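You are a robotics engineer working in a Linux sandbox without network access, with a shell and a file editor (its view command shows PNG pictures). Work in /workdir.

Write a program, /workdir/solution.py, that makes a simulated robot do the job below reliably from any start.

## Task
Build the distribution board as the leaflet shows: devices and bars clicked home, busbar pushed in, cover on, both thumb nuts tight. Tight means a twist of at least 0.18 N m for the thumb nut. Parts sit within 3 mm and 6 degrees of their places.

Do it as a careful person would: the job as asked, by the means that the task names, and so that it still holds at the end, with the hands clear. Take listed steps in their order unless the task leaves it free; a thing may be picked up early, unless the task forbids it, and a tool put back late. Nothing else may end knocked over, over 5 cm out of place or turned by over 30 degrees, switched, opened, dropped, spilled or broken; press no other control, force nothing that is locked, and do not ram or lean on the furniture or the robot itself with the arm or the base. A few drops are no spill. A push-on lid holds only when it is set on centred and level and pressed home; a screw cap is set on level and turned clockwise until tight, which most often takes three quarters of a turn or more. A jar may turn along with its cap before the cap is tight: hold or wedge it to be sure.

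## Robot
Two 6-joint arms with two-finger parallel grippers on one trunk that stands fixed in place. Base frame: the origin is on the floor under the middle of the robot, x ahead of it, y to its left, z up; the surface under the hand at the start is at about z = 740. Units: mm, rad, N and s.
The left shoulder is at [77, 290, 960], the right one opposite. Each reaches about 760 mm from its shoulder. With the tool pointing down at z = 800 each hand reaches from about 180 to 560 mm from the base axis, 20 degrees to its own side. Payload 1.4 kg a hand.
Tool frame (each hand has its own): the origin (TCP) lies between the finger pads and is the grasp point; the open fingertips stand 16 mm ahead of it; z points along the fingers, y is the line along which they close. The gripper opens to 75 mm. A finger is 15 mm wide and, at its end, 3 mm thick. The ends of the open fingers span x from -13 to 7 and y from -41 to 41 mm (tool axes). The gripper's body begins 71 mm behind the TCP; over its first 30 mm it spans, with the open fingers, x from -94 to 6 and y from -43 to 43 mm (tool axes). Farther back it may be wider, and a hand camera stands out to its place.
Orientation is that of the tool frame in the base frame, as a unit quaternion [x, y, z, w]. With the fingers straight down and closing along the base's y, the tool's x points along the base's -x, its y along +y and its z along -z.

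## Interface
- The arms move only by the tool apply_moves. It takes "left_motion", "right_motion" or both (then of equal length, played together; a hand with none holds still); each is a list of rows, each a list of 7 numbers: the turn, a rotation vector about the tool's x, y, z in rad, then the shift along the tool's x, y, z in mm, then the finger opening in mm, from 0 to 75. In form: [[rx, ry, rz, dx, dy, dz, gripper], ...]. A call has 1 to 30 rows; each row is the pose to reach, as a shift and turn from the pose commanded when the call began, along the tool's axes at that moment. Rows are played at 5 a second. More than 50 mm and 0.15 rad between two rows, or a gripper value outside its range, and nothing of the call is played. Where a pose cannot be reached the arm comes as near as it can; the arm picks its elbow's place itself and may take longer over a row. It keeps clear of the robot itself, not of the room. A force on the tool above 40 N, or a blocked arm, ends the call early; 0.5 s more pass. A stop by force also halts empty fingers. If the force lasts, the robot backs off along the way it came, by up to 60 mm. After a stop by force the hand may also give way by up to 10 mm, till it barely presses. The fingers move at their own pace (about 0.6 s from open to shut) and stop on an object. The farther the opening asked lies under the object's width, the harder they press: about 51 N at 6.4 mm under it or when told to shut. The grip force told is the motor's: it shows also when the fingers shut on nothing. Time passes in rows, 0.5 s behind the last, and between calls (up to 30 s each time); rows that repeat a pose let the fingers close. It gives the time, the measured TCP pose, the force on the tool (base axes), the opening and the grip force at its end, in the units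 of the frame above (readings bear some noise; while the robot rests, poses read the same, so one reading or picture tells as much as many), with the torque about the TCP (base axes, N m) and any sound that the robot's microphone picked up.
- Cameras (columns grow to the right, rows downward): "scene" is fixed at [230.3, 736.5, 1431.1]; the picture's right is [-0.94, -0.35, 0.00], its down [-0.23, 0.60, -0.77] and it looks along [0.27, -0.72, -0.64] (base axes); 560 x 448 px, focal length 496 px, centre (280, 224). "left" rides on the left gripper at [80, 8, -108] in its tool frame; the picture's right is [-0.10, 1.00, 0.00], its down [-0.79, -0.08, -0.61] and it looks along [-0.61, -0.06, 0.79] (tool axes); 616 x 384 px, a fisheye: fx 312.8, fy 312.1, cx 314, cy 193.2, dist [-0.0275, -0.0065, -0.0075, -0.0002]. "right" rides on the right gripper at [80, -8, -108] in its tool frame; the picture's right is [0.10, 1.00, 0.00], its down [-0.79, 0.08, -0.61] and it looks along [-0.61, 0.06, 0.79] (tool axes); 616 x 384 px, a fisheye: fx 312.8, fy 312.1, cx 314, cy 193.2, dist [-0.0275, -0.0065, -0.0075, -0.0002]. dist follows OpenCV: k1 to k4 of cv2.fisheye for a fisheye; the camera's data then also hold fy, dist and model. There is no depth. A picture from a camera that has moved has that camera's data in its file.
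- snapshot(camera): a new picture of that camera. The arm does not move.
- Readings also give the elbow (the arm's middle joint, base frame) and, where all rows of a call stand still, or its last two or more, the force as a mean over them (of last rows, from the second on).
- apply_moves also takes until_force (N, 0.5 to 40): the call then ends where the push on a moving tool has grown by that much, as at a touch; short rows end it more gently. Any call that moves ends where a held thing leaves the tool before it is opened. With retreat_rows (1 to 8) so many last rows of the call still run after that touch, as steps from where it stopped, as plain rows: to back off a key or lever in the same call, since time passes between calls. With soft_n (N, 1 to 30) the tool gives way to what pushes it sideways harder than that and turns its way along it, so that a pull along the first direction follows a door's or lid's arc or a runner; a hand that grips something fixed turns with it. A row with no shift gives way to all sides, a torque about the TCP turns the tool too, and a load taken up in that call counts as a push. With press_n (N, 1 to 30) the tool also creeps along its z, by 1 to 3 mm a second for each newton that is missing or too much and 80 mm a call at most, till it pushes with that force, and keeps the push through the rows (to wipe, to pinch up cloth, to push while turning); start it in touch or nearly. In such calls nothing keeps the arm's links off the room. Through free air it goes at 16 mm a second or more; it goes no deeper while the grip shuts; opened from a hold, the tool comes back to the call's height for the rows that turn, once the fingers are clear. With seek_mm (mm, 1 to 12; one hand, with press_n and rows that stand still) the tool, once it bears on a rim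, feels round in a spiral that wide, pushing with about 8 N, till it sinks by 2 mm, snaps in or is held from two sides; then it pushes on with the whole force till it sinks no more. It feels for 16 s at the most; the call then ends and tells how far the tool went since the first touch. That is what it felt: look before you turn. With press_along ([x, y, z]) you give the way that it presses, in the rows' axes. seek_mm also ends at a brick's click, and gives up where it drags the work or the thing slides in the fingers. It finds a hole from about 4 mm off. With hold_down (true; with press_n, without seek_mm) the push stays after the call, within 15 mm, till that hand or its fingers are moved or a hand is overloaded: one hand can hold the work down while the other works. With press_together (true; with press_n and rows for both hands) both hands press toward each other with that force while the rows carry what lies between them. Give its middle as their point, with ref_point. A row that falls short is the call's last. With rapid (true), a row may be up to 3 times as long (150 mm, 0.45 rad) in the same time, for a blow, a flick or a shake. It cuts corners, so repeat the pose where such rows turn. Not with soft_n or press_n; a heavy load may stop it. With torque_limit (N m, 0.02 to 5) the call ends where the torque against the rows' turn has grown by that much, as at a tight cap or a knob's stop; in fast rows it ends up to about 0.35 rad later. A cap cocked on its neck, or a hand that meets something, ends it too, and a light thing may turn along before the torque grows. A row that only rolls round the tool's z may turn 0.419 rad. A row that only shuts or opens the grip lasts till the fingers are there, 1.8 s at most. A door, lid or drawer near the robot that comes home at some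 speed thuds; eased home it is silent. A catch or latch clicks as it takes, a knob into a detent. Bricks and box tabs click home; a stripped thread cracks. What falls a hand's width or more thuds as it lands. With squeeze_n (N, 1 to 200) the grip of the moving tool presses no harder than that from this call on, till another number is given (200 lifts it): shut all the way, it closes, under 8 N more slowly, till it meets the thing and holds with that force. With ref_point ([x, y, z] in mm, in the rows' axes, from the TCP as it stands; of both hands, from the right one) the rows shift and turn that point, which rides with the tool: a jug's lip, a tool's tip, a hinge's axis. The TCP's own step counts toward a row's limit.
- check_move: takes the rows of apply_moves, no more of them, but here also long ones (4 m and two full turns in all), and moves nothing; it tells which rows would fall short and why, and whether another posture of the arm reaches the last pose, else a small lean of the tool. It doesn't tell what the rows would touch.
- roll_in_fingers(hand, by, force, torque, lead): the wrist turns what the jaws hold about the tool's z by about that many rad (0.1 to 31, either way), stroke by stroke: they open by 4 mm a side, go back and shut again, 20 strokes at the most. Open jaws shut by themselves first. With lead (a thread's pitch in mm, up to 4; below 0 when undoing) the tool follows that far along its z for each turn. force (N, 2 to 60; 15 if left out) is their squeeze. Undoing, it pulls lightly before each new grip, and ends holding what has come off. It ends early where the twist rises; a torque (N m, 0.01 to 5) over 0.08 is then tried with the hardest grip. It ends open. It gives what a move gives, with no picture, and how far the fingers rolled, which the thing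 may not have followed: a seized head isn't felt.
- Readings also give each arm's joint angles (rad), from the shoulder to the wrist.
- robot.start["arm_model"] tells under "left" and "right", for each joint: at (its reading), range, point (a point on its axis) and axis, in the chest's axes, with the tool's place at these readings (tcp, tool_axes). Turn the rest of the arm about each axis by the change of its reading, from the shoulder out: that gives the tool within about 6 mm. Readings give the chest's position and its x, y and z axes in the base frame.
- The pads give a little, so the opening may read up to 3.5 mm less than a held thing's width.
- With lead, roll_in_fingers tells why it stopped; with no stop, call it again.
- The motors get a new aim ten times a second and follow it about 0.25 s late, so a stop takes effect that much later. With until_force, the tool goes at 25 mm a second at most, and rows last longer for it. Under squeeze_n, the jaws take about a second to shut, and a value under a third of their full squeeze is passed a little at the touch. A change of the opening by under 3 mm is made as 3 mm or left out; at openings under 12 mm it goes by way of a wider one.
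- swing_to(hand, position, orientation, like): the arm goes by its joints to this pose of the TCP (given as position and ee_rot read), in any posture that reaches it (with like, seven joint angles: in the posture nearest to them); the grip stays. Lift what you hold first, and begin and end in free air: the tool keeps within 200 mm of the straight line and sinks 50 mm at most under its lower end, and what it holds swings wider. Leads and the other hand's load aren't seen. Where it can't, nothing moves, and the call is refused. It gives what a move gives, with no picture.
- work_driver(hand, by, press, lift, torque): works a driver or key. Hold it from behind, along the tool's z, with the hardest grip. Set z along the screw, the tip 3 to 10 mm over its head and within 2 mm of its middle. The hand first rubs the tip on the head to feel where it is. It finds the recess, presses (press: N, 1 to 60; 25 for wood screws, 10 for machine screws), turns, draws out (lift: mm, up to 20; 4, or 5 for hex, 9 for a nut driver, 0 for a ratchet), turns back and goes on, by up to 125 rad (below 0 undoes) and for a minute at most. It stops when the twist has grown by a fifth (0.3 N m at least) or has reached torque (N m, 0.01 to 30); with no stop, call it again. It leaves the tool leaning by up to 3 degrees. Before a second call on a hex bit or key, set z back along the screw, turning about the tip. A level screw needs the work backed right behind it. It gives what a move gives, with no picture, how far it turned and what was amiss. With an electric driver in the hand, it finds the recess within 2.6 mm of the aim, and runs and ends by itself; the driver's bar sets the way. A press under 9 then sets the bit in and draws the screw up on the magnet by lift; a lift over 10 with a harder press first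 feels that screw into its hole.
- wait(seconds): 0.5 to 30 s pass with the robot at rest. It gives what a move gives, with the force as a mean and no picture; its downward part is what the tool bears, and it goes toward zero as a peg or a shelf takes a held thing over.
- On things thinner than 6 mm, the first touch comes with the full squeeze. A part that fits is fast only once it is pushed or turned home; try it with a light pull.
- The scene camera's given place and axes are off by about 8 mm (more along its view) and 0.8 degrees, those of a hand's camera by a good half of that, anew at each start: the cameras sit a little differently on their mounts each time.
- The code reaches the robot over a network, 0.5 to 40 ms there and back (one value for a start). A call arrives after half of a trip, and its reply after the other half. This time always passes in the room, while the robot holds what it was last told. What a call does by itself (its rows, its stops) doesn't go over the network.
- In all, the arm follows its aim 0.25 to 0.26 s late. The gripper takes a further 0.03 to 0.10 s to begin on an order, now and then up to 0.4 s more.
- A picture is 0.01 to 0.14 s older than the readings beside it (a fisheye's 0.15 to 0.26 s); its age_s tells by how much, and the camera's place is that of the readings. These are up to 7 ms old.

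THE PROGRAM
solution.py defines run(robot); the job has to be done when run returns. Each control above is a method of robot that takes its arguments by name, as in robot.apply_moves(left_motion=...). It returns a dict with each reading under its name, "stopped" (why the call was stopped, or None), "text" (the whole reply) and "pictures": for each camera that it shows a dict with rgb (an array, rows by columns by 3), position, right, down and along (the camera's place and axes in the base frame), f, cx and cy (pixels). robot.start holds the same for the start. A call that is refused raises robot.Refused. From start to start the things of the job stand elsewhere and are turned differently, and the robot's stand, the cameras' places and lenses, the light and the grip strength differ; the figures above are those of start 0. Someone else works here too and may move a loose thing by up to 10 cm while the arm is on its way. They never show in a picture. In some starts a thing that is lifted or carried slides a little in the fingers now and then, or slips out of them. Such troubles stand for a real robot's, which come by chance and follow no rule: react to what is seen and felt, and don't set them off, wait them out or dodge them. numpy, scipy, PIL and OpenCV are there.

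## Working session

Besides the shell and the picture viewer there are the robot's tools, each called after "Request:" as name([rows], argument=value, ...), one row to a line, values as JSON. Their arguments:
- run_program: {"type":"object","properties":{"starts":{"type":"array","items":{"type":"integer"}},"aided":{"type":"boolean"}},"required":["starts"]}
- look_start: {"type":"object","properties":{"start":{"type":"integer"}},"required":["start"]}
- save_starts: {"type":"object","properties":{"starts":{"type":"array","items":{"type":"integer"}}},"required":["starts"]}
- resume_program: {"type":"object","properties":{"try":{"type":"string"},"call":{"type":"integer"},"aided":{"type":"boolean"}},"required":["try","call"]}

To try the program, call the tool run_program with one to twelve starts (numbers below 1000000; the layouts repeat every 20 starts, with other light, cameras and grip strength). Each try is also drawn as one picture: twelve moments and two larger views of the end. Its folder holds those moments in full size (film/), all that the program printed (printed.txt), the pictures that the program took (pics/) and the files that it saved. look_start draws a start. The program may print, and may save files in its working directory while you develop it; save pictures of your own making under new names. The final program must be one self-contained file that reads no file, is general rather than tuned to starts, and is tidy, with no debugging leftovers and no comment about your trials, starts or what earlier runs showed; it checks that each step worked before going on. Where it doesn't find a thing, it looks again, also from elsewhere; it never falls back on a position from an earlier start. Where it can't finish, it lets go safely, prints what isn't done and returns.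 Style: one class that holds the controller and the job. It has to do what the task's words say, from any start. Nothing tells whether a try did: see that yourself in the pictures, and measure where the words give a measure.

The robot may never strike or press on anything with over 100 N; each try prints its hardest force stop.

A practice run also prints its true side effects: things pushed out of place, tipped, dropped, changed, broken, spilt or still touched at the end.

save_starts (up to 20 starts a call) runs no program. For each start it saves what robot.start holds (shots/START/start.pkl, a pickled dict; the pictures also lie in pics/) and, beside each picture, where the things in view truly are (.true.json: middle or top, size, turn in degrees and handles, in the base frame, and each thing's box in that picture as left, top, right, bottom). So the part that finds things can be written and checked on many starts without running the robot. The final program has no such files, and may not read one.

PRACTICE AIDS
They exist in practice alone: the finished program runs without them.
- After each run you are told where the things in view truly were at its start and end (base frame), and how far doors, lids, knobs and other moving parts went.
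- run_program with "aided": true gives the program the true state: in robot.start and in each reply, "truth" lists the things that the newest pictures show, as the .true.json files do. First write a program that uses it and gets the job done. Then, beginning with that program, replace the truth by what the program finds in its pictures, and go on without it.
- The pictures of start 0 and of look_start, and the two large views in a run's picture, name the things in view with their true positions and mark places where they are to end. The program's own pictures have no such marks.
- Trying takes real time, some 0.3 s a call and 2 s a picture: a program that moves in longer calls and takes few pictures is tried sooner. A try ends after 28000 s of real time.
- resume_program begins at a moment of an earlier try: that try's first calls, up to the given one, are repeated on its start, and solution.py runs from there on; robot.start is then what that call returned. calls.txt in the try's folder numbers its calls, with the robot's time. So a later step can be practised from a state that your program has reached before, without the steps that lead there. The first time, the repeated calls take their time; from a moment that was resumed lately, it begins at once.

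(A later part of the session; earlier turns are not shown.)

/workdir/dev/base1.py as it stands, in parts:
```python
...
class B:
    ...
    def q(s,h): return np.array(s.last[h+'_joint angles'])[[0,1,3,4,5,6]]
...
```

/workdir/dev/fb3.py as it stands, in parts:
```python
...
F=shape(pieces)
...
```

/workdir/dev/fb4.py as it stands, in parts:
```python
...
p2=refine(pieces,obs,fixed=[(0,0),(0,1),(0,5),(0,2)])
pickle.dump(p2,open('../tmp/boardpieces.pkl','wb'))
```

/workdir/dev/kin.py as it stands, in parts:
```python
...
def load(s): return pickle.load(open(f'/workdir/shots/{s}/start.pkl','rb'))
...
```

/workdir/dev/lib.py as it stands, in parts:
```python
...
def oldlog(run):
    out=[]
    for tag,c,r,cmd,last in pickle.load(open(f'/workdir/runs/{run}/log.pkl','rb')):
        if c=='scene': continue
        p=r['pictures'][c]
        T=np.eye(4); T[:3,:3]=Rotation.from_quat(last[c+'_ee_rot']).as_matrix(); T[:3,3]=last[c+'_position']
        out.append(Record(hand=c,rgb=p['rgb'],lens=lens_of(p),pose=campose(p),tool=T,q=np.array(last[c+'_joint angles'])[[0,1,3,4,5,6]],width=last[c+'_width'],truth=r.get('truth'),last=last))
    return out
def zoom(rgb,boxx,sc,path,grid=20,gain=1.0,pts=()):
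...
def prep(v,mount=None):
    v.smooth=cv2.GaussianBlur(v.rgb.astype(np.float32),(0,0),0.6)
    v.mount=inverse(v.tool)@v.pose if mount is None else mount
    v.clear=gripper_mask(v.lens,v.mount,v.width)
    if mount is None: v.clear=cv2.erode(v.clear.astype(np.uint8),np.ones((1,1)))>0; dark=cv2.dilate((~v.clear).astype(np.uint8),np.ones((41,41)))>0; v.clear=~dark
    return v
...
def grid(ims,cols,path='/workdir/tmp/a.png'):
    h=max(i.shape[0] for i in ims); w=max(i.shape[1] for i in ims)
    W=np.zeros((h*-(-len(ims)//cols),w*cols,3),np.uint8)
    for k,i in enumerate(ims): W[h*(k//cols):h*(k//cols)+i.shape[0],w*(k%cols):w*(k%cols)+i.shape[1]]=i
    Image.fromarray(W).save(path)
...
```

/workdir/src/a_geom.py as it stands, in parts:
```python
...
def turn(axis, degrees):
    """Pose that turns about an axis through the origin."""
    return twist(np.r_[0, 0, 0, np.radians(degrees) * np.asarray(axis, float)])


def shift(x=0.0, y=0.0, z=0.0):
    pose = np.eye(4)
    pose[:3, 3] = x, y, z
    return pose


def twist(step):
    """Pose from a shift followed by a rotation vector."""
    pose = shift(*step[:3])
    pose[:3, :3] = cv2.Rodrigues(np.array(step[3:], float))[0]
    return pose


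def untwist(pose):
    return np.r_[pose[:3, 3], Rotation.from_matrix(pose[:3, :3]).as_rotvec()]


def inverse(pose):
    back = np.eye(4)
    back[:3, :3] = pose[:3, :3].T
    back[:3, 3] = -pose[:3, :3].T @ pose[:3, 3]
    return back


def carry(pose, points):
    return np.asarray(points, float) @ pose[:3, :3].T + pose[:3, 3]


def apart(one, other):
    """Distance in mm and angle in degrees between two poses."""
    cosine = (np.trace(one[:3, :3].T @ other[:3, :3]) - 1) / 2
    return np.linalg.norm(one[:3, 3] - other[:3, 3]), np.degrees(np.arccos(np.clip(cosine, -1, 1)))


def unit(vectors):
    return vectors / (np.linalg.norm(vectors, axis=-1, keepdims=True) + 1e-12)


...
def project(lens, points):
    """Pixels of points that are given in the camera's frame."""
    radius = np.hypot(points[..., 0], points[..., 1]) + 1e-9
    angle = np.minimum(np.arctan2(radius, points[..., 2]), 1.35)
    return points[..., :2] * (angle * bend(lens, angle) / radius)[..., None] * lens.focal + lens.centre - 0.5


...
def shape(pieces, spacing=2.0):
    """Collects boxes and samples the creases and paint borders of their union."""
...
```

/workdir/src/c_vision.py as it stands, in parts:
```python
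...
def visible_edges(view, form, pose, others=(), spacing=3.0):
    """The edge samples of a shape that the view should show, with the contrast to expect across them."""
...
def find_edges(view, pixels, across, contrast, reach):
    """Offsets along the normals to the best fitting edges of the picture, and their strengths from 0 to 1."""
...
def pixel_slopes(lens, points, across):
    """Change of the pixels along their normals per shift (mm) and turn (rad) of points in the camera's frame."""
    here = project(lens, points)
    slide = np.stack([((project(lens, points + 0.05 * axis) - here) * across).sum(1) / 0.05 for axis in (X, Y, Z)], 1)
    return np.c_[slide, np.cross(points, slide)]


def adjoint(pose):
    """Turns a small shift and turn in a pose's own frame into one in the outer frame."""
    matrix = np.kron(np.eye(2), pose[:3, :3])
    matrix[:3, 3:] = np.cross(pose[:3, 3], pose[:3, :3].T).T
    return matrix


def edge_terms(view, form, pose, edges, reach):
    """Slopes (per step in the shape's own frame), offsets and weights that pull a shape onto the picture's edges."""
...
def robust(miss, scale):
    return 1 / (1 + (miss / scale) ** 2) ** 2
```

```bash
cd /workdir/dev && python - <<'E'
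import pickle,json
s=pickle.load(open('../shots/1/start.pkl','rb'))
print(json.dumps(s['arm_model'])); print(s['text'][:1500])
for k in (0,5,18,19):
    s=pickle.load(open(f'../shots/{k}/start.pkl','rb')); print(s['chest position'],s['chest axes'],s['arm_model']['right']['tcp'],s['right_position'],s['pictures']['right']['f'],s['pictures']['right']['dist'])
E
```

```text
{"left": {"at": [-0.64123, 0.07767, 0.0, 1.5495, 1.50901, 1.58022, -0.63914], "range": [[-2.58309, 3.01942], [-1.53589, 2.05949], [0.0, 0.0], [0.03491, 3.05433], [-1.53589, 1.53589], [0.03491, 3.10669], [-2.05949, 2.05949]], "point": [[60.0, 300.0, -40.9], [76.0, 311.9, 0.0], [76.0, 311.9, 0.0], [92.5, 324.2, 263.2], [291.2, 472.5, 309.3], [323.2, 496.4, 235.5], [291.5, 473.2, 200.0]], "axis": [[0.0, 0.0, -1.0], [-0.5981, 0.8014, 0.0], [0.0, 0.0, 0.0], [-0.5981, 0.8014, 0.0], [-0.5981, 0.8014, 0.0], [0.8014, 0.5981, 0.0054], [0.0013, -0.0109, 0.9999]], "slides": [false, false, false, false, false, false, false], "tcp": [247.3, 474.5, 69.1], "tool_axes": [[-1.0, -0.0021, 0.0013], [-0.0021, 0.9999, 0.0109], [-0.0013, 0.0109, -0.9999]]}, "right": {"at": [0.7484, 0.2529, 0.0, 1.51442, 1.36677, 1.56957, 0.74718], "range": [[-2.58309, 3.01942], [-1.53589, 2.05949], [0.0, 0.0], [0.03491, 3.05433], [-1.53589, 1.53589], [0.03491, 3.10669], [-2.05949, 2.05949]], "point": [[60.0, -300.0, -40.9], [74.6, -286.4, 0.0], [74.6, -286.4, 0.0], [123.1, -241.4, 255.6], [307.7, -70.0, 266.6], [337.1, -42.7, 192.9], [308.3, -69.4, 157.3]], "axis": [[0.0, 0.0, 1.0], [-0.6804, 0.7328, 0.0], [0.0, 0.0, 0.0], [-0.6804, 0.7328, 0.0], [-0.6804, 0.7328, 0.0], [-0.7328, -0.6804, -0.0075], [0.0047, 0.006, -1.0]], "slides": [false, false, false, false, false, false, false], "tcp": [264.9, -68.6, 26.1], "tool_axes": [[-1.0, -0.0012, -0.0047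], [-0.0012, 1.0, 0.006], [0.0047, 0.006, -1.0]]}}
clock: 0.0
left_position: [247.5, 474.4, 1029.1]
left_ee_rot: [-0.001, 1.0, 0.005, -0.001]
left_ft_force: [0.3, -0.6, 0.5]
left_ft_torque: [-0.02, -0.02, 0.02]
left_width: 75.0
left_grasp_force: 0.1
left_joint angles: [-0.641, 0.079, 0.0, 1.55, 1.51, 1.58, -0.639]
left_elbow: [92.0, 323.9, 1222.9]
right_position: [265.0, -68.6, 986.1]
right_ee_rot: [-0.001, 1.0, 0.003, 0.003]
right_ft_force: [-0.4, 0.0, -0.2]
right_ft_torque: [0.02, -0.02, 0.01]
right_width: 75.0
right_grasp_force: 0.1
right_joint angles: [0.749, 0.253, 0.0, 1.515, 1.367, 1.569, 0.747]
right_elbow: [122.8, -240.9, 1216.1]
chest position: [-0.0, -0.0, 959.8]
chest axes: [[1.0, 0.0, 0.0], [0.0, 1.0, 0.0], [0.0, 0.0, 1.0]]
[-0.0, -0.0, 959.9] [[1.0, -0.0004, 0.0], [0.0004, 1.0, 0.0], [0.0, 0.0, 1.0]] [298.8, -147.7, 25.9] [299.0, -147.9, 985.9] 312.8 [-0.0275 -0.0065 -0.0075 -0.0002]
[-0.0, 0.1, 960.0] [[1.0, -0.0004, 0.0], [0.0004, 1.0, 0.0], [0.0, 0.0, 1.0]] [269.3, -447.5, 24.1] [269.1, -447.6, 984.0] 312.8 [-0.0275 -0.0065 -0.0075 -0.0002]
[0.0, 0.0, 960.0] [[1.0, -0.0004, 0.0], [0.0004, 1.0, 0.0], [0.0, 0.0, 1.0]] [335.7, -207.5, 26.0] [335.4, -207.5, 986.0] 312.8 [-0.0275 -0.0065 -0.0075 -0.0002]
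[-0.0, 0.1, 960.1] [[1.0, 0.0, 0.0], [0.0, 1.0, 0.0], [0.0, 0.0, 1.0]] [314.1, -109.1, 25.2] [314.0, -109.1, 985.2] 312.8 [-0.0275 -0.0065 -0.0075 -0.0002]
```

```bash
cd /workdir/dev && cat > kfit.py <<'E'
from lib import *
from scipy.optimize import least_squares
res=pickle.load(open('../tmp/B007.pkl','rb'))
IDX=[0,1,3,4,5,6]
def chain(m,chest):
    ax=unit(np.array(m['axis'])[IDX]); T=np.eye(4); T[:3,:3]=Rotation.from_matrix(np.array(m['tool_axes']).T).as_matrix(); T[:3,3]=np.array(m['tcp'])+chest
    return Record(at=np.array(m['at'])[IDX],pt=np.array(m['point'])[IDX]+chest,ax=ax,tool=T)
def fk(c,q):
    T=np.eye(4); pts=[];axs=[]
    for i in range(6):
        pts.append(carry(T,c.pt[i])); axs.append(T[:3,:3]@c.ax[i])
        T=T@shift(*c.pt[i])@twist(np.r_[0,0,0,c.ax[i]*(q[i]-c.at[i])])@shift(*-c.pt[i])
    return T@c.tool,np.array(pts),np.array(axs)
def torques(T,pts,axs,m=(1.0,1.0,0.5,0.9),zc=-115):
    ms=[(1,m[0],(pts[1]+pts[2])/2),(2,m[1],pts[2]*0.4+pts[3]*0.6),(3,m[2],pts[4]),(5,m[3],carry(T,[-35,0,zc]))]
    return np.array([sum(mm*9.81e-3*axs[j]@np.cross(p-pts[j],-Z) for k,mm,p in ms if k>=j) for j in range(6)])
D={}
for run in ('007_start1','007_start5','007_start18','007_start19'):
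    V=oldlog(run); st=pickle.load(open(f'../shots/{run.split("start")[1]}/start.pkl','rb'))
    for h in ('right','left'):
        c=chain(st['arm_model'][h],np.array(st['chest position'])); rows=[]; prev=None
        for i,v in enumerate(V):
            if v.hand!=h: continue
            T,pts,axs=fk(c,v.q)
            if (run,i) in res and res[run,i][1][0]>0.55:
                rows.append(Record(tool=v.tool,mount=inverse(v.tool)@v.pose,B=res[run,i][0],pts=pts,axs=axs,tau=torques(T,pts,axs),q=v.q,dq=np.zeros(6) if prev is None else np.sign(v.q-prev),fkerr=apart(T,v.tool)))
            prev=v.q
        D[run,h]=rows
def errpose(r,dq):
    T=np.eye(4)
    for j in range(6): T=T@shift(*r.pts[j])@twist(np.r_[0,0,0,r.axs[j]*dq[j]])@shift(*-r.pts[j])
    return T
def fit(rows,feats,sig,show=True):
    n=len(sig)
    def resid(x,w=True):
        B=shift(x[0],x[1],747.3)@turn(Z,x[2]); M=twist(x[3:9]*[1,1,1,.01745,.01745,.01745]); out=[]
        for r in rows:
            dq=feats(r,x[9:])*0.01745
            u=untwist(inverse(B)@errpose(r,dq)@r.tool@r.mount@M@r.B); out.append(np.r_[u[:3],np.degrees(u[3:])])
        out=np.array(out)
        return np.r_[(out/[.7,.7,.7,.15,.15,.15]).ravel(),x[3:9]/[3,3,3,.5,.5,.5],x[9:]/sig] if w else out
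    s=least_squares(resid,np.r_[500,-30,-90,np.zeros(6+n)],loss='soft_l1',f_scale=2)
    o=resid(s.x,False)
    if show: print('rms',np.sqrt((o**2).mean(0)),'B',s.x[:3],'M',s.x[3:9],'\n     ',s.x[9:])
    return s.x,o
if __name__=='__main__':
    print(np.array([r.fkerr for r in D['007_start1','right']]).max(0))
    print(np.array([r.tau for r in D['007_start1','right']]))
    for name,f,sig in (('off',lambda r,x:x[:6],[2]*6),('off+sag',lambda r,x:x[:6]+x[6:12]*r.tau,[2]*6+[.01,.3,.3,1,1,1]),
        ('off+sag+sign',lambda r,x:x[:6]+x[6:12]*r.tau+x[12:18]*np.tanh(r.tau/0.05),[2]*6+[.01,.3,.3,1,1,1]+[1]*6),
        ('off+sag+dir',lambda r,x:x[:6]+x[6:12]*r.tau+x[12:18]*r.dq,[2]*6+[.01,.3,.3,1,1,1]+[1]*6),
        ('off+sag+gain',lambda r,x:x[:6]+x[6:12]*r.tau+x[12:18]*(r.q-[0,.5,1.4,1,1.57,0]),[2]*6+[.01,.3,.3,1,1,1]+[1]*6)):
        print(name)
        for k,rows in list(D.items())[:4]: fit(rows,f,np.array(sig,float))
E
time python kfit.py
```

```text
[1.1  0.23]
[[ 0.   12.17  5.17  0.24 -0.23  0.03]
 [ 0.   11.16  5.34  0.4   0.06 -0.01]
 [ 0.    7.82  5.22  0.98  0.06 -0.01]
 [ 0.    9.86  4.76  0.13  0.29  0.02]
 [ 0.   10.73  5.3   0.42 -0.05 -0.01]
 [ 0.   10.    5.35  0.6   0.11 -0.02]
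 [ 0.   11.34  5.38  0.45  0.03  0.01]
 [ 0.    9.81  5.21  0.42  0.16  0.02]
 [ 0.   11.1   5.15  0.21 -0.17  0.01]
 [ 0.   10.87  5.25  0.36  0.12 -0.01]
 [ 0.    8.16  5.34  0.74  0.09 -0.  ]
 [ 0.    8.26  5.43  0.49 -0.02 -0.  ]
 [ 0.    7.79  5.4   0.76 -0.   -0.03]
 [ 0.   10.05  5.4   0.51 -0.11 -0.02]
 [ 0.    8.06  5.08  0.6   0.24 -0.02]
 [ 0.   10.1   5.35  0.44 -0.08  0.01]
 [ 0.    8.32  5.08  0.83 -0.13  0.03]
 [ 0.    4.96  5.34  1.12  0.02  0.02]
 [ 0.   10.    5.13  0.33  0.09 -0.01]
 [ 0.   10.49  5.42  0.47  0.03 -0.  ]]
off
rms [0.92 0.91 1.09 0.23 0.12 0.18] B [481.36 -28.15 -90.03] M [-0.13 -0.96  6.77 -0.44  0.24  0.38] 
      [-0.    0.84 -0.1   3.56  1.06  2.5 ]
rms [1.51 0.84 1.35 0.18 0.23 0.18] B [499.61 -37.84 -90.31] M [ 2.37  2.99 -2.04 -0.14  0.33 -0.22] 
      [-0.    0.05  0.29 -1.56 -0.67  4.29]
rms [1.42 1.43 1.23 0.19 0.18 0.14] B [472.84 -77.07 -89.4 ] M [ 0.31 -4.65 -4.14 -0.24  0.66  0.21] 
      [ 0.    0.56 -0.07  5.04 -0.27 -3.51]
rms [0.81 0.61 0.94 0.14 0.16 0.14] B [500.15 -78.29 -90.31] M [-4.93 -5.3   3.92  0.32 -0.14  0.45] 
      [-0.    0.16  0.18 -1.68  0.33 -5.55]
off+sag
rms [0.9  0.74 0.9  0.16 0.14 0.18] B [482.54 -27.68 -90.03] M [-0.14 -1.85  7.74 -0.47  0.22  0.35] 
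      [ 0.    0.73 -1.5   3.59  1.06  2.51  0.    0.03  0.16  0.74  0.05  0.05]
rms [1.42 0.77 1.26 0.17 0.18 0.17] B [498.91 -37.43 -90.31] M [ 2.41  2.23 -1.21 -0.13  0.31 -0.22] 
      [-0.   -0.4  -0.96 -1.61 -0.69  4.31  0.    0.01  0.3   0.09  0.86  0.58]
rms [1.36 1.3  1.08 0.16 0.19 0.14] B [473.92 -76.56 -89.4 ] M [ 0.31 -5.37 -3.42 -0.27  0.64  0.18] 
      [-0.    0.54 -0.97  5.05 -0.27 -3.51  0.    0.02  0.07  0.66 -0.17  0.3 ]
rms [0.73 0.6  0.78 0.13 0.13 0.14] B [498.86 -77.43 -90.36] M [-4.97 -5.28  3.87  0.34 -0.14  0.44] 
      [ 0.   -0.64  0.38 -1.85  0.31 -5.61  0.    0.04  0.07 -0.06  0.24  0.11]
off+sag+sign
rms [0.87 0.71 0.9  0.14 0.12 0.19] B [482.61 -27.73 -90.08] M [-0.14 -1.92  7.88 -0.47  0.22  0.35] 
      [ 0.    0.57 -1.16  2.91  1.07  2.55  0.    0.03  0.14  0.76 -0.94 -0.01  0.    0.14 -0.28  0.69  0.18  0.03]
rms [1.3  0.76 1.29 0.16 0.17 0.16] B [498.79 -37.3  -90.3 ] M [ 2.43  2.12 -1.09 -0.16  0.31 -0.22] 
      [ 0.   -0.41 -0.54 -1.31 -0.68  4.32 -0.    0.01  0.26  0.16 -0.3   0.01  0.   -0.1  -0.13 -0.32  0.26  0.13]
rms [1.21 1.33 1.1  0.15 0.18 0.14] B [473.86 -76.66 -89.43] M [ 0.29 -5.45 -3.26 -0.28  0.64  0.19] 
      [-0.    0.39 -0.64  4.3  -0.27 -3.49 -0.    0.02  0.04  0.69 -1.39 -0.   -0.    0.1  -0.16  0.75  0.23  0.09]
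rms [0.6  0.53 0.75 0.12 0.12 0.12] B [498.78 -77.32 -90.36] M [-4.92 -5.39  4.08  0.3  -0.15  0.44] 
      [ 0.   -0.61  0.45 -1.52  0.31 -5.61  0.    0.05  0.05  0.01 -1.25 -0.   -0.   -0.15  0.11 -0.36  0.31  0.01]
off+sag+dir
rms [0.67 0.49 0.89 0.14 0.14 0.16] B [483.72 -27.17 -90.02] M [-0.02 -1.32  7.54 -0.51  0.24  0.35] 
      [ 0.    1.36 -2.31  3.73  1.05  2.5   0.   -0.    0.22  0.69 -0.36 -0.05 -0.11  0.06  0.09  0.05 -0.11  0.01]
rms [1.12 0.81 1.21 0.16 0.18 0.14] B [499.02 -37.27 -90.29] M [ 2.26  2.89 -1.73 -0.13  0.29 -0.22] 
      [ 0.   -0.01 -1.51 -1.76 -0.69  4.35 -0.   -0.02  0.41  0.12  0.87 -0.2  -0.08  0.03 -0.02  0.02 -0.01 -0.11]
rms [1.11 1.14 1.11 0.15 0.19 0.14] B [475.22 -76.02 -89.4 ] M [ 0.35 -5.17 -3.19 -0.32  0.65  0.2 ] 
      [-0.    1.14 -1.61  5.31 -0.28 -3.53 -0.   -0.    0.08  0.62 -0.72  0.17 -0.08  0.16  0.3   0.18 -0.14 -0.02]
rms [0.52 0.42 0.76 0.13 0.14 0.1 ] B [499.05 -77.56 -90.34] M [-5.06 -4.9   3.84  0.33 -0.15  0.44] 
      [-0.   -0.52  0.22 -1.93  0.31 -5.59 -0.    0.04  0.1   0.02  0.31 -0.43 -0.07  0.   -0.    0.01  0.02 -0.05]
off+sag+gain
rms [0.81 0.71 0.86 0.17 0.13 0.16] B [483.39 -29.62 -90.29] M [-0.21 -0.27  6.1  -0.51  0.22  0.35] 
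      [-0.    2.34 -1.25  3.01  1.07  2.55 -0.   -0.13  0.18  0.95 -0.32 -0.03 -0.45  0.45 -0.44 -0.01 -0.19  0.  ]
rms [1.39 0.65 1.03 0.14 0.16 0.15] B [499.91 -38.49 -90.32] M [ 2.49  1.23 -0.11 -0.21  0.31 -0.23] 
      [-0.   -2.55 -0.78 -1.14 -0.69  4.31  0.    0.27  0.14  0.15 -0.44  0.08  0.04 -1.31  0.28 -0.04 -0.57 -0.08]
rms [1.12 1.13 0.78 0.16 0.19 0.14] B [474.64 -78.16 -89.63] M [ 0.24 -4.11 -4.73 -0.28  0.63  0.18] 
      [-0.    3.6  -1.61  4.64 -0.28 -3.45  0.   -0.31  0.24  0.67 -0.17  0.03 -0.39  1.63 -0.34 -0.08 -0.02 -0.04]
rms [0.74 0.58 0.76 0.12 0.13 0.12] B [499.25 -77.75 -90.37] M [-5.   -5.65  4.38  0.28 -0.13  0.45] 
      [ 0.   -0.71 -0.06 -1.64  0.31 -5.63 -0.    0.05  0.11 -0.06 -0.71 -0.24 -0.    0.1   0.16  0.01 -0.43 -0.05]
real	0m37.054s
user	0m37.070s
sys	0m0.106s
```

```bash
cd /workdir/dev && cat > lensfit.py <<'E'
from fb3 import *
res=pickle.load(open('../tmp/B007.pkl','rb'))
p2=pickle.load(open('../tmp/boardpieces.pkl','rb')); F=shape(p2)
out={}
for run in ('007_start1','007_start5','007_start18','007_start19'):
    V=[prep(v) for v in oldlog(run)]
    for h in ('right','left'):
        obs=[[i,V[i],res[r,i][0]] for (r,i) in res if r==run and V[i].hand==h and res[r,i][1][0]>0.55]
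        L=obs[0][1].lens; L0=np.r_[L.focal,L.centre,L.dist[0]]
        for it in range(4):
            n=5+6*len(obs); As=[];os_=[];ws=[]
            for k,(i,v,P) in enumerate(obs):
                v.lens=L
                e=visible_edges(v,F,P); J,o,w=edge_terms(v,F,P,e,2)
                pts=carry(P,F.points[e.index]); px=project(L,pts); rel=(px+.5-L.centre)/L.focal
                A=np.zeros((len(o),n)); A[:,5+6*k:11+6*k]=J
                A[:,0:2]=rel*e.across; A[:,2:4]=e.across; A[:,4]=(rel*L.focal*e.across).sum(1)*(rel**2).sum(1)
                As.append(A);os_.append(o);ws.append(w)
            A=np.vstack(As);o=np.concatenate(os_);w=np.concatenate(ws); x=np.zeros(n)
            for k in range(5):
                W=w*robust(A@x-o,1.0); x=np.linalg.solve((A.T*W)@A+np.diag(np.r_[[0.01]*4,1e9,np.tile([1e-3]*3+[10]*3,len(obs))]),(A.T*W)@o)
            if it==0: r0=np.sqrt((W*o**2).sum()/W.sum())
            L.focal=L.focal+x[:2]; L.centre=L.centre+x[2:4]; L.dist=L.dist+[x[4],0,0,0]
            for k in range(len(obs)): obs[k][2]=obs[k][2]@twist(x[5+6*k:11+6*k])
        print(run,h,L0,np.r_[L.focal,L.centre,L.dist[0]*1000]-L0*[1,1,1,1,1000],r0,np.sqrt((W*(A@x-o)**2).sum()/W.sum()))
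        for i,v,P in obs: out[run,i]=(P,res[run,i][1])
pickle.dump(out,open('../tmp/B007b.pkl','wb'))
E
time python lensfit.py
```

```text
007_start1 right [312.8  312.1  314.   193.2   -0.03] [ 0.42 -0.03 -0.32  1.39  0.  ] 0.3847934294700207 0.2948887439528961
007_start1 left [312.8  312.1  314.   193.2   -0.03] [-0.79 -0.98  1.05 -0.99  0.  ] 0.4067480198451822 0.2576953952345371
007_start5 right [312.8  312.1  314.   193.2   -0.03] [-0.68 -1.17  1.91 -0.2  -0.  ] 0.3716727713783119 0.2604960684099342
007_start5 left [312.8  312.1  314.   193.2   -0.03] [-0.59 -0.65  0.52 -0.51 -0.  ] 0.4107608442797336 0.25234575859761493
007_start18 right [312.8  312.1  314.   193.2   -0.03] [-0.38 -0.81  1.39  0.14 -0.  ] 0.3690033740334343 0.2619359985185704
007_start18 left [312.8  312.1  314.   193.2   -0.03] [-0.63 -0.95  1.25  0.22 -0.  ] 0.3863214971272287 0.2725315618981105
007_start19 right [312.8  312.1  314.   193.2   -0.03] [-0.08 -0.    1.31 -0.48 -0.01] 0.3546526314729779 0.25203529393640733
007_start19 left [312.8  312.1  314.   193.2   -0.03] [-0.48 -0.71  1.25  0.47 -0.  ] 0.3621542960189642 0.2590479368995624
real	0m8.707s
user	0m16.234s
sys	0m0.407s
```

```bash
cd /workdir/dev && sed -i 's/B007.pkl/B007b.pkl/' kfit.py && cat > kfit2.py <<'E'
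from kfit import *
for name,f,sig in (('off',lambda r,x:x[:6],[.01,1,1,4,2,4]),
    ('off+dir',lambda r,x:x[:6]+x[6:12]*r.dq,[.01,1,1,4,2,4]+[.3]*6),
    ('off+sag',lambda r,x:x[:6]+x[6:12]*(r.tau-[0,9,5.2,.5,0,0]),[.01,1,1,4,2,4]+[.01,.3,.3,1,1,.1])):
    print(name)
    for k,rows in list(D.items()): fit(rows,f,np.array(sig,float))
E
time python kfit2.py
```

```text
off
rms [0.99 0.85 0.99 0.19 0.13 0.15] B [481.88 -27.69 -90.09] M [-0.45 -0.31  7.08 -0.52  0.25  0.27] 
      [-0.    0.74 -0.07  3.52  1.01  2.67]
rms [1.47 0.86 1.33 0.18 0.22 0.14] B [499.87 -37.28 -90.4 ] M [ 2.86  3.   -1.01  0.04  0.39 -0.05] 
      [-0.    0.    0.27 -1.48 -0.61  4.39]
rms [1.44 1.39 1.24 0.15 0.12 0.13] B [473.17 -76.79 -89.36] M [ 1.05 -4.1  -3.06 -0.1   0.84  0.38] 
      [-0.    0.47 -0.02  5.   -0.31 -3.77]
rms [0.83 0.63 0.92 0.09 0.11 0.12] B [500.46 -78.15 -90.37] M [-5.06 -5.48  4.83  0.39  0.    0.39] 
      [ 0.    0.11  0.14 -1.62  0.35 -5.71]
rms [0.88 0.48 0.58 0.11 0.1  0.13] B [494.52 -74.8  -89.5 ] M [-3.08  2.61  9.95 -0.19 -0.04  0.17] 
      [-0.    0.58 -0.35  0.17 -1.19  0.22]
rms [1.49 0.95 1.95 0.15 0.13 0.15] B [491.91 -77.14 -90.18] M [ 2.42 -4.71 12.84 -0.27  0.42  0.15] 
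      [-0.    0.54  0.25  1.09  1.68  0.14]
rms [0.93 0.57 0.75 0.09 0.09 0.11] B [507.18 -35.24 -90.29] M [ 2.44  4.11  0.59 -0.33  0.4   0.07] 
      [-0.   -0.17  0.4  -2.94  1.61 -1.74]
rms [0.77 0.6  0.82 0.09 0.12 0.12] B [498.58 -33.7  -90.56] M [-0.39  1.53  4.16 -0.15  0.18  0.17] 
      [ 0.    0.35 -0.02 -0.81 -0.39  3.06]
off+dir
rms [0.7  0.88 0.91 0.18 0.12 0.12] B [482.47 -27.24 -90.  ] M [-0.24 -0.17  7.18 -0.55  0.28  0.27] 
      [-0.    0.92 -0.36  3.64  0.98  2.58 -0.1  -0.01 -0.   -0.05 -0.06 -0.02]
rms [1.21 0.89 1.28 0.16 0.23 0.12] B [499.91 -37.17 -90.42] M [ 2.79  3.36 -1.2   0.02  0.39 -0.04] 
      [-0.    0.04  0.26 -1.5  -0.62  4.38 -0.1  -0.02 -0.05 -0.07 -0.08 -0.06]
rms [1.19 1.24 1.16 0.14 0.13 0.12] B [474.27 -76.14 -89.28] M [ 1.2  -4.31 -2.55 -0.12  0.86  0.38] 
      [ 0.    0.72 -0.56  5.29 -0.33 -3.86 -0.08  0.08  0.17  0.03 -0.06 -0.06]
rms [0.61 0.46 0.78 0.1  0.11 0.1 ] B [500.13 -77.92 -90.39] M [-5.17 -4.95  4.64  0.4  -0.    0.38] 
      [ 0.    0.05  0.33 -1.75  0.33 -5.72 -0.08  0.03 -0.02 -0.01  0.   -0.05]
rms [0.52 0.54 0.51 0.09 0.09 0.09] B [494.85 -74.62 -89.45] M [-2.98  2.97  9.78 -0.21 -0.02  0.16] 
      [ 0.    0.69 -0.46  0.18 -1.22  0.18 -0.1  -0.05 -0.07 -0.05 -0.07 -0.06]
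rms [1.35 0.85 1.85 0.13 0.14 0.13] B [492.42 -77.04 -90.06] M [ 2.45 -4.17 12.43 -0.26  0.43  0.17] 
      [-0.    0.68  0.14  1.06  1.7   0.25 -0.08  0.03  0.   -0.03  0.02 -0.05]
rms [0.59 0.44 0.65 0.1  0.09 0.06] B [507.46 -35.04 -90.25] M [ 2.67  4.47  0.36 -0.36  0.41  0.09] 
      [-0.   -0.05  0.28 -2.93  1.58 -1.8  -0.11 -0.02 -0.07 -0.08 -0.06 -0.05]
rms [0.59 0.51 0.78 0.09 0.11 0.1 ] B [498.84 -33.63 -90.46] M [-0.37  1.86  3.78 -0.15  0.2   0.18] 
      [ 0.    0.46 -0.11 -0.83 -0.36  3.15 -0.07  0.06  0.06  0.01 -0.02 -0.04]
off+sag
rms [0.95 0.69 0.77 0.14 0.13 0.15] B [482.71 -27.37 -90.1 ] M [-0.46 -1.3   8.11 -0.55  0.23  0.24] 
      [ 0.    0.77 -0.53  3.89  1.01  2.68 -0.    0.04  0.14  0.75  0.14 -0.  ]
rms [1.41 0.8  1.27 0.19 0.18 0.14] B [499.43 -37.02 -90.42] M [ 2.88  2.31 -0.29  0.03  0.36 -0.06] 
      [ 0.   -0.3   0.45 -1.44 -0.62  4.4   0.    0.01  0.24  0.2   0.64  0.  ]
rms [1.38 1.31 1.09 0.12 0.12 0.13] B [474.01 -76.46 -89.37] M [ 1.02 -4.71 -2.44 -0.12  0.83  0.36] 
      [-0.    0.59 -0.45  5.28 -0.3  -3.76  0.    0.03  0.1   0.61 -0.2   0.  ]
rms [0.76 0.61 0.7  0.11 0.1  0.12] B [499.56 -77.6  -90.42] M [-5.12 -5.36  4.71  0.41  0.    0.38] 
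      [-0.   -0.17  0.53 -1.76  0.33 -5.76  0.    0.04  0.01  0.06  0.02  0.  ]
rms [0.81 0.46 0.41 0.1  0.08 0.13] B [494.46 -74.89 -89.54] M [-3.07  1.7  10.89 -0.2  -0.07  0.15] 
      [-0.    0.39 -0.43  0.39 -1.18  0.25  0.    0.04  0.09  0.5   0.38  0.  ]
rms [1.43 0.87 1.87 0.15 0.14 0.15] B [492.23 -77.49 -90.26] M [ 2.41 -5.37 13.46 -0.27  0.41  0.15] 
      [ 0.    0.53 -0.02  1.24  1.66  0.07 -0.    0.02  0.06  0.56  0.05 -0.  ]
rms [0.88 0.6  0.49 0.09 0.08 0.11] B [507.02 -35.42 -90.32] M [ 2.44  3.86  0.81 -0.33  0.4   0.06] 
      [ 0.   -0.29  0.45 -2.89  1.63 -1.71 -0.    0.05 -0.13  0.38 -0.26  0.  ]
rms [0.7  0.62 0.75 0.1  0.09 0.11] B [497.82 -32.87 -90.48] M [-0.39  0.78  4.75 -0.15  0.19  0.16] 
      [ 0.   -0.08  0.34 -0.84 -0.35  3.13  0.    0.05  0.04  0.26  0.46 -0.  ]
real	0m38.557s
user	0m38.646s
sys	0m0.096s
```

```bash
cd /workdir/dev && cat > kfit3.py <<'E'
from kfit import *
def linfit(rows,extra,show=True):
    # linear model about the 'off' fit
    def resid(x):
        B=shift(x[0],x[1],747.3)@turn(Z,x[2]); M=twist(x[3:9]*[1,1,1,.01745,.01745,.01745]); out=[]
        for r in rows:
            u=untwist(inverse(B)@errpose(r,x[9:15]*.01745)@r.tool@r.mount@M@r.B); out.append(np.r_[u[:3],np.degrees(u[3:])])
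        return np.array(out),B
    key=id(rows)
    if key not in cache:
        x,_=fit(rows,lambda r,x:x[:6],np.array([.01,1,1,4,2,4]),False); o,B=resid(x)
        J=np.stack([(resid(x+1e-3*e)[0]-o)/1e-3 for e in np.eye(15)],-1); cache[key]=x,o,B,J
    x,o,B,J=cache[key]; Ai=adjoint(inverse(B)); S=np.r_[1,1,1,57.3,57.3,57.3]
    cols=[];sig=[]
    for name in extra:
        f,s=FE[name]; cols.append(np.array([[S*(Ai@t) for t in f(r)] for r in rows]).transpose(0,2,1)); sig+=s
    A=np.concatenate([J]+cols,-1); W=1/np.array([.6,.6,.6,.1,.1,.1])
    sig=np.r_[1e3,1e3,1e3,4,4,6,.5,.5,.5,.01,1,1,4,2,4,sig]; x0=np.r_[0,0,0,x[3:],np.zeros(len(sig)-15)]
    def solve(m):
        a=(A[m]*W[:,None]).reshape(-1,len(sig)); b=(o[m]*W).ravel()
        return np.linalg.solve(a.T@a+np.diag(1/sig**2),-a.T@b-x0/sig**2)
    loo=np.array([o[i]+A[i]@solve(np.arange(len(o))!=i) for i in range(len(o))]); d=solve(np.ones(len(o),bool))
    return np.sqrt((loo**2).mean(0)),d+x0
cache={}
def rot(p,a): return np.r_[np.cross(p,a),a]*.01745
def tr(a): return np.r_[a,0,0,0]
FE={'basez':(lambda r:[tr(Z)],[5]),
 'tilt':(lambda r:[rot(r.pts[0],X),rot(r.pts[0],Y)],[1,1]),
 'links':(lambda r:[tr(unit(r.pts[2]-r.pts[1])),tr(unit(r.pts[3]-r.pts[2])),tr(unit(r.pts[4]-r.pts[3]))],[2,2,2]),
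 'dir':(lambda r:[rot(r.pts[j],r.axs[j])*r.dq[j] for j in range(6)],[.15]*6),
 'sag':(lambda r:[rot(r.pts[j],r.axs[j])*(r.tau[j]-[0,9,5.2,.5,0,0][j]) for j in range(1,5)],[.1,.2,.6,.6]),
 'gain':(lambda r:[rot(r.pts[j],r.axs[j])*(r.q[j]-[0,.5,1.4,1,1.57,0][j]) for j in range(6)],[1]*6),
 'cyc':(lambda r:[rot(r.pts[j],r.axs[j])*f(r.q[j]) for j in range(6) for f in (np.sin,np.cos)],[.7]*12),
 'side':(lambda r:[tr(r.axs[1]),tr(r.axs[4]),tr(r.tool[:3,0]*0+np.cross(r.axs[4],r.axs[5]))],[2,2,2]),
 'tilts':(lambda r:[rot(r.pts[j],unit(np.cross(r.axs[j],v))) for j,v in ((1,r.axs[0]),(2,r.pts[2]-r.pts[1]),(3,r.pts[3]-r.pts[2]),(4,r.axs[3]),(5,r.axs[4]))],[.5]*5),
}
if __name__=='__main__':
  for extra in ([],['basez'],['tilt'],['links'],['dir'],['sag'],['gain'],['cyc'],['side'],['tilts'],['dir','sag'],['dir','sag','gain'],['dir','sag','basez','tilt'],['dir','sag','links','side'],list(FE)):
    R=[linfit(rows,extra) for rows in D.values()]
    print(extra,np.sqrt(np.mean([r[0]**2 for r in R],0)))
    if len(extra)==1: print(np.array([r[1][15:] for r in R]).T if extra[0]!='cyc' else '')
E
time python kfit3.py
```

```text
[] [1.37 1.04 1.29 0.16 0.14 0.14]
['basez'] [1.39 1.03 1.3  0.16 0.14 0.14]
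[[-1.65 -0.58 -0.16  3.79  0.13  2.92  4.12  2.01]]
['tilt'] [1.37 0.99 0.94 0.14 0.13 0.14]
[[-0.57  0.52 -0.35  0.24 -0.32  0.32  0.02  0.57]
 [-0.33  0.05 -0.64 -0.37 -0.05 -0.61 -0.4  -0.33]]
['links'] [1.32 1.   1.3  0.15 0.14 0.14]
[[-0.98 -0.72 -3.02  0.31  0.05  3.74  0.25 -0.46]
 [-0.78  0.66 -1.84 -1.55 -0.86  0.46 -2.14 -2.11]
 [-4.11 -1.46 -7.57 -0.45 -1.27 -2.38 -1.32 -0.69]]
['dir'] [1.17 1.02 1.28 0.15 0.15 0.13]
[[-0.09 -0.1  -0.08 -0.07 -0.1  -0.08 -0.1  -0.07]
 [ 0.   -0.04  0.08  0.03 -0.04  0.04 -0.01  0.06]
 [ 0.03 -0.06  0.19 -0.03 -0.04  0.02 -0.05  0.06]
 [-0.04 -0.08  0.04 -0.02 -0.04 -0.05 -0.07  0.01]
 [-0.05 -0.07 -0.04  0.   -0.07  0.03 -0.05 -0.02]
 [-0.02 -0.06 -0.05 -0.05 -0.05 -0.06 -0.05 -0.05]]
['sag'] [1.32 1.   1.25 0.15 0.14 0.14]
[[ 0.04 -0.02  0.03  0.04  0.04  0.05  0.05  0.05]
 [ 0.12  0.34  0.04 -0.01  0.08 -0.07 -0.12  0.04]
 [ 0.75  0.09  0.67  0.11  0.49  0.94  0.38  0.23]
 [ 0.11  0.61 -0.23  0.07  0.34  0.14 -0.25  0.48]]
['gain'] [1.32 1.03 1.33 0.15 0.14 0.15]
[[-0.29  0.   -0.29  0.05 -0.22 -0.1  -0.17 -0.25]
 [-0.44 -0.34 -0.04  0.3  -0.19  0.88  0.15  0.01]
 [-0.58 -0.38 -0.22 -0.03 -0.37  0.8  -0.16 -0.23]
 [-0.71 -0.44 -0.49 -0.16 -0.49  0.28 -0.36 -0.21]
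 [-0.05 -0.29  0.07 -0.06 -0.15 -0.01  0.06 -0.26]
 [-0.02 -0.06 -0.08 -0.05 -0.06 -0.03 -0.06 -0.02]]
['cyc'] [1.36 1.04 1.28 0.16 0.15 0.15]

['side'] [1.36 0.99 1.09 0.15 0.13 0.14]
[[ 1.11  0.45  3.31  0.12  0.48  3.46 -2.07 -0.48]
 [ 2.84 -0.48  4.37  1.32  0.48  2.29 -0.23 -0.67]
 [-3.03  1.42 -2.71  1.94 -1.52  3.83 -1.78  2.54]]
['tilts'] [1.46 1.03 1.32 0.15 0.14 0.15]
[[-0.2  -0.13  0.11 -0.04  0.05  0.02  0.2  -0.14]
 [ 0.22  0.01  0.59 -0.05  0.25  0.05  0.31 -0.16]
 [ 0.17  0.1   0.48  0.04  0.23  0.15  0.12 -0.01]
 [ 0.05  0.09 -0.19  0.06 -0.18 -0.07 -0.48  0.08]
 [ 0.07 -0.03 -0.13 -0.06  0.   -0.2  -0.02 -0.09]]
['dir', 'sag'] [1.14 0.92 1.3  0.14 0.15 0.12]
['dir', 'sag', 'gain'] [1.11 0.89 1.34 0.15 0.15 0.13]
['dir', 'sag', 'basez', 'tilt'] [1.14 0.85 0.86 0.13 0.13 0.1 ]
['dir', 'sag', 'links', 'side'] [1.09 0.88 1.1  0.13 0.14 0.13]
['basez', 'tilt', 'links', 'dir', 'sag', 'gain', 'cyc', 'side', 'tilts'] [1.18 0.87 0.84 0.14 0.14 0.11]
real	0m11.377s
user	0m11.468s
sys	0m0.108s
```

```bash
cd /workdir/dev && cat > t1.py <<'E'
from lib import *
ims=[]
st=pickle.load(open('../shots/5/start.pkl','rb'))
V=oldlog('007_start5')
for h,i in (('right',3),('left',25)):
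    ims.append(zoom(st['pictures'][h]['rgb'][::-1,::-1],(160,40,460,260),3,None,gain=1.8))
    ims.append(zoom(V[i].rgb[::-1,::-1],(200,40,420,260),3,None,gain=1.8))
grid(ims,2)
E
python t1.py
```

```text
(no output)
```

View /workdir/tmp/a.png

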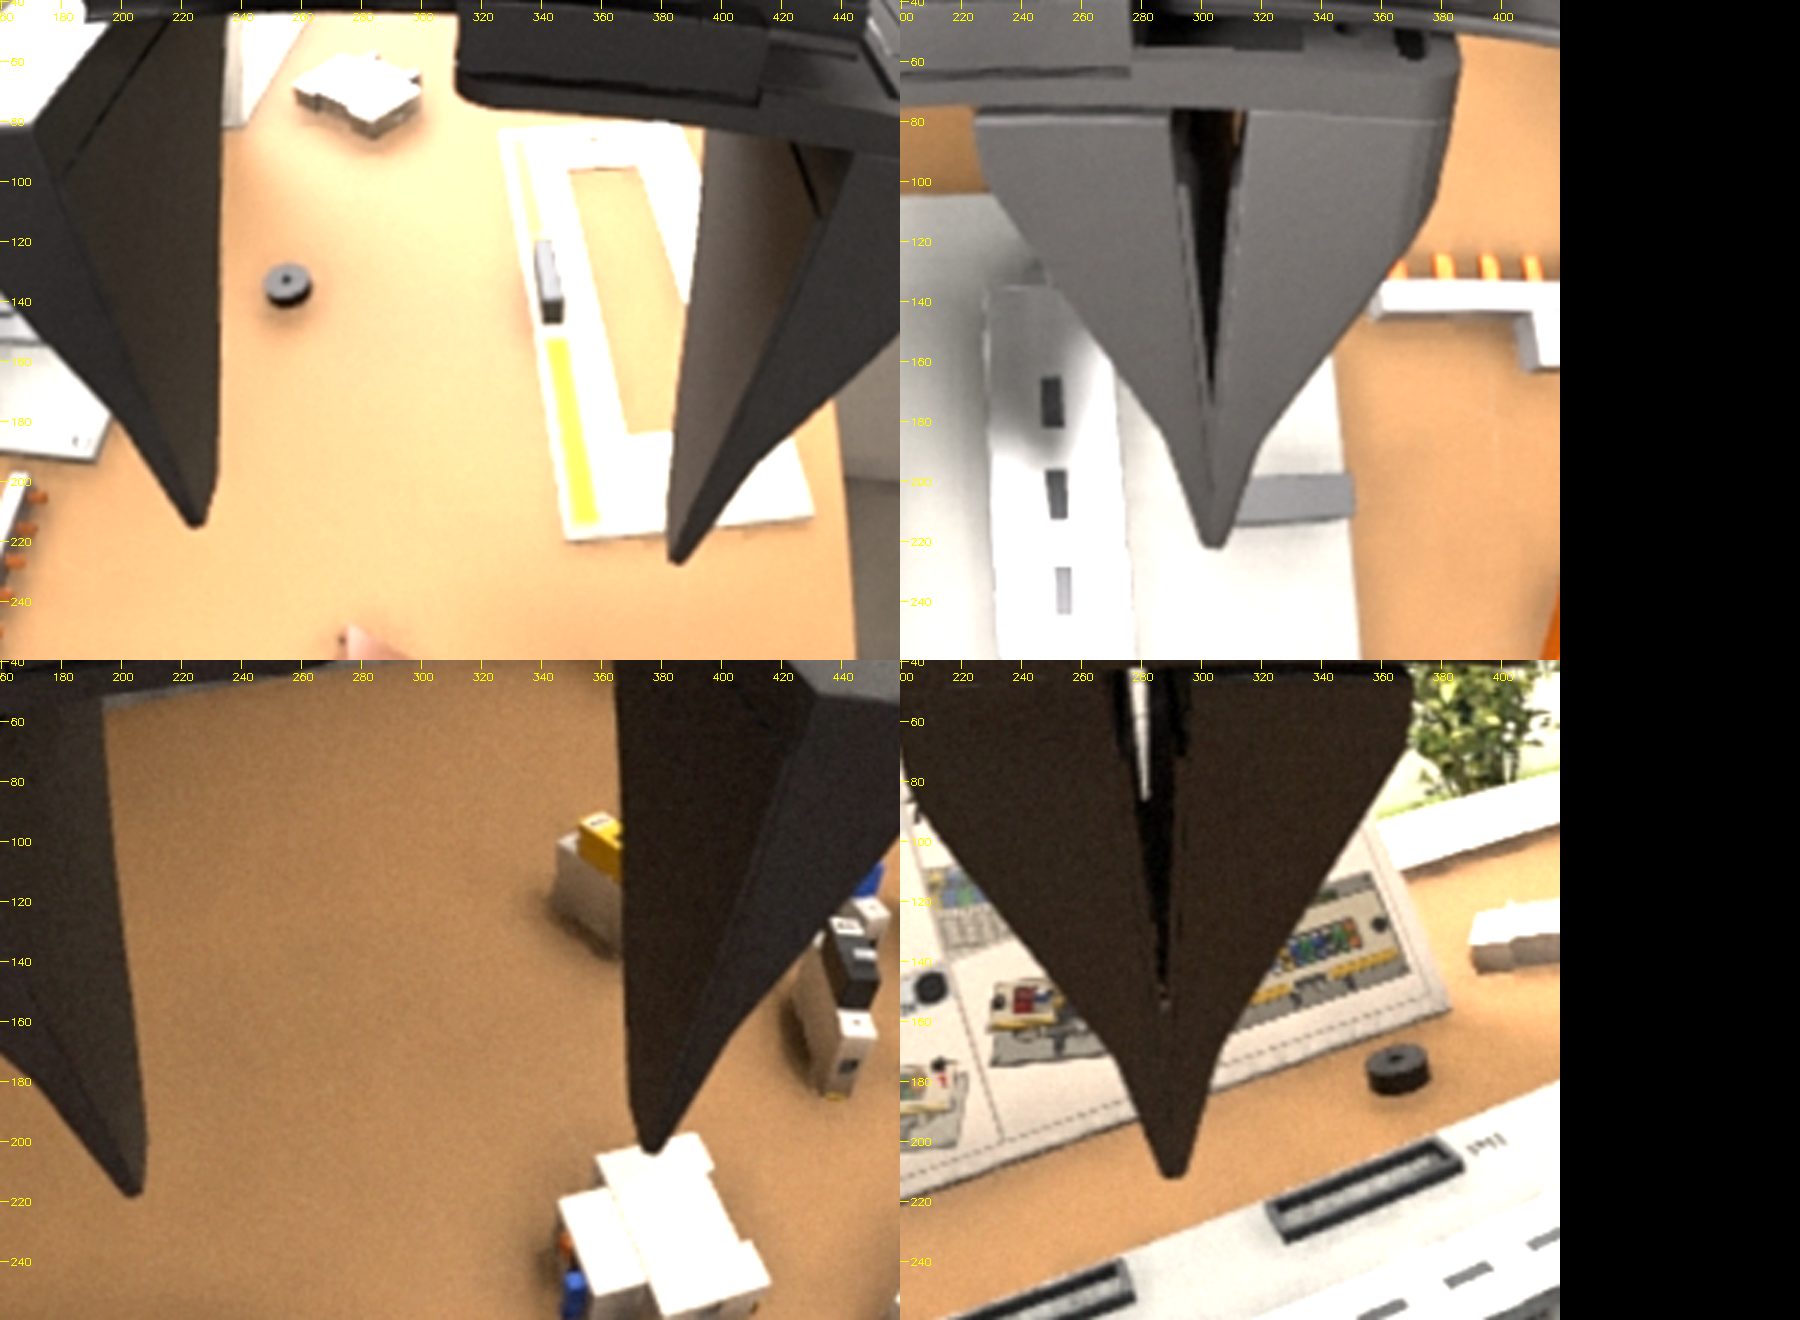

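```bash
cd /workdir/dev && cat > fingfit.py <<'E'
from lib import *
ZS=np.array([16,14,8,2,-4,-10,-16,-22,-28,-34,-40,-46.])
th=np.interp(-ZS,-FINGER[:,0],FINGER[:,2]); rear=np.interp(-ZS,-FINGER[:,0],FINGER[:,1])
def outline(opening,th,rear):
    pts=[];tan=[];out=[];W=[]
    n=len(ZS)
    for s in (-1,1):
        lines=[(np.c_[np.full(n,6.5),s*(opening/2+th),ZS],s*Y,0)]
        if opening>40: lines.append((np.c_[rear,np.full(n,s*opening/2),ZS],-X,n))
        for L,o,k in lines:
            for i in range(n-1):
                if k and i<1: continue
                for t in (0.17,0.5,0.83):
                    pts.append(L[i]+t*(L[i+1]-L[i])); tan.append(unit(L[i+1]-L[i])); out.append(o); w=np.zeros(2*n); w[k+i]=1-t; w[k+i+1]=t; W.append(w*(-1 if k else 1))
        for t in (0.3,0.4,0.5,0.6):
            pts.append([6.5,s*(opening/2+t*th[0]*(1 if opening>40 else .6)),16]); tan.append(Y); out.append(Z); W.append(np.zeros(2*n))
    return map(np.array,(pts,tan,out,W))
def terms(v,P,th,rear,reach):
    pts,tan,out,W=outline(v.width,th,rear)
    c=carry(P,pts); px=project(v.lens,c); a=unit(project(v.lens,carry(P,pts+tan*.1))-px)[:,::-1]*(1,-1)
    a*=np.sign(((project(v.lens,carry(P,pts+out*.1))-px)*a).sum(1))[:,None]
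    o,w=find_edges(v,px,a,np.tile([1.,0,0],(len(px),1)),reach)
    J=pixel_slopes(v.lens,c,a)@adjoint(P)
    return J,(J[:,:3]*out).sum(1)[:,None]*W,o,w,px
def mk(rgb,lens,width,mount):
    v=Record(rgb=rgb,lens=lens,width=width,mount=mount); v.smooth=cv2.GaussianBlur(rgb.astype(np.float32),(0,0),0.6); v.clear=np.ones(rgb.shape[:2],bool); return v
G={}
for run in ('007_start1','007_start5','007_start18','007_start19','006_start3'):
    V=oldlog(run); st=pickle.load(open(f'../shots/{run.split("start")[1]}/start.pkl','rb'))
    for h in ('right','left'):
        vs=[v for v in V if v.hand==h]
        if not vs: continue
        m=inverse(vs[0].tool)@vs[0].pose
        vs=vs[-5:] if '006' in run else vs[:8]
        G[run,h]=[[mk(st['pictures'][h]['rgb'],vs[0].lens,st[h+'_width'],m)]*3+[mk(v.rgb,v.lens,v.width,m) for v in vs],inverse(m),m]
for it,reach in enumerate((24,20,14,10,6,4,3,2,2,2)):
    n=24+6*len(G); As=[];os_=[];ws=[];pr=np.zeros((n,n));b=np.zeros(n)
    for k,(key,(vs,P,m)) in enumerate(G.items()):
        for v in vs:
            J,S,o,w,_=terms(v,P,th,rear,reach); A=np.zeros((len(o),n)); A[:,:24]=S*(it>4); A[:,24+6*k:30+6*k]=J; As.append(A);os_.append(o);ws.append(w)
        sl=slice(24+6*k,30+6*k); Ad=adjoint(P); w0=np.diag(1/np.array([5,5,8,.008,.008,.008])**2)
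        pr[sl,sl]=Ad.T@w0@Ad; b[sl]=-Ad.T@w0@untwist(P@m)
    pr[:24,:24]=np.eye(24)*.3
    A=np.vstack(As);o=np.concatenate(os_);w=np.concatenate(ws);x=np.zeros(n)
    for k in range(5):
        W=w*robust(A@x-o,max(reach/2,.8)); x=np.linalg.solve((A.T*W)@A+pr,(A.T*W)@o+b)
    th=th+x[:12]; rear=rear+x[12:24]
    for k,key in enumerate(G): G[key][1]=G[key][1]@twist(x[24+6*k:30+6*k])
    print(np.sqrt((W*(A@x-o)**2).sum()/W.sum()),W.mean())
print(th,rear)
for key,(vs,P,m) in G.items(): print(key,untwist(inverse(m)@inverse(P))*[1,1,1,57.3,57.3,57.3],[v.width for v in vs][2:5])
print(m)
vs,P,m=G['007_start5','right']
grid([zoom(v.rgb[::-1,::-1],(160,40,460,260),3,None,gain=1.8,pts=[(np.array([615,383])-terms(v,P,th,rear,2)[4],(255,0,255))]) for v in (vs[0],vs[6])],2)
E
time python fingfit.py
```

```text
2.387381266115902 0.7936300454370127
1.353722356165385 0.8764937892718492
0.9270946286212817 0.8816943637521955
0.7643619337030413 0.8674460987280384
0.6289563771478983 0.826523386694899
0.31077873012503576 0.8541638513776019
0.26899841043886924 0.8354311712667395
0.22078123652413567 0.7960465859581679
0.22145934197969327 0.79537677228548
0.22137823850802035 0.7955580571290524
[ 1.14  1.95  2.99  4.05  5.11  6.14  8.47 11.   13.49 15.99 18.5  20.95] [ -7.   -10.93 -16.36 -21.28 -24.84 -28.9  -32.68 -36.65 -40.73 -45.18 -49.19 -57.69]
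('007_start1', 'right') [-0.24 -1.   12.33 -0.1   0.16  0.47] [75.0, 0.0, 0.0]
('007_start1', 'left') [ 1.03  1.26  2.84  0.05  0.57 -0.38] [75.0, 0.0, 0.0]
('007_start5', 'right') [ 0.48 -2.75  0.39  0.15  0.31  0.55] [74.9, 0.0, 0.0]
('007_start5', 'left') [-6.64 -6.72 10.43  0.6   0.2   0.18] [74.9, 0.0, 0.0]
('007_start18', 'right') [-2.95  1.21 15.34  0.05 -0.24  0.13] [75.0, 0.0, 0.0]
('007_start18', 'left') [ 1.89 -6.39 18.55  0.03  0.43  0.23] [75.0, 0.0, 0.0]
('007_start19', 'right') [ 1.56  3.    7.55 -0.29  0.48 -0.22] [74.9, 0.0, 0.0]
('007_start19', 'left') [-3.19  0.42 10.23  0.36  0.63 -0.54] [74.9, 0.0, 0.0]
('006_start3', 'right') [-4.21 -0.87  1.76  0.47 -0.19 -0.01] [75.0, 75.0, 55.0]
('006_start3', 'left') [-0.43 -3.52  2.42  0.05 -0.01  0.18] [75.0, 0.0, 0.0]
[[  -0.1    -0.79   -0.61   80.04]
 [   1.     -0.08   -0.06    7.11]
 [   0.     -0.61    0.79 -107.93]
 [   0.      0.      0.      1.  ]]
real	0m3.678s
user	0m4.845s
sys	0m0.292s
```

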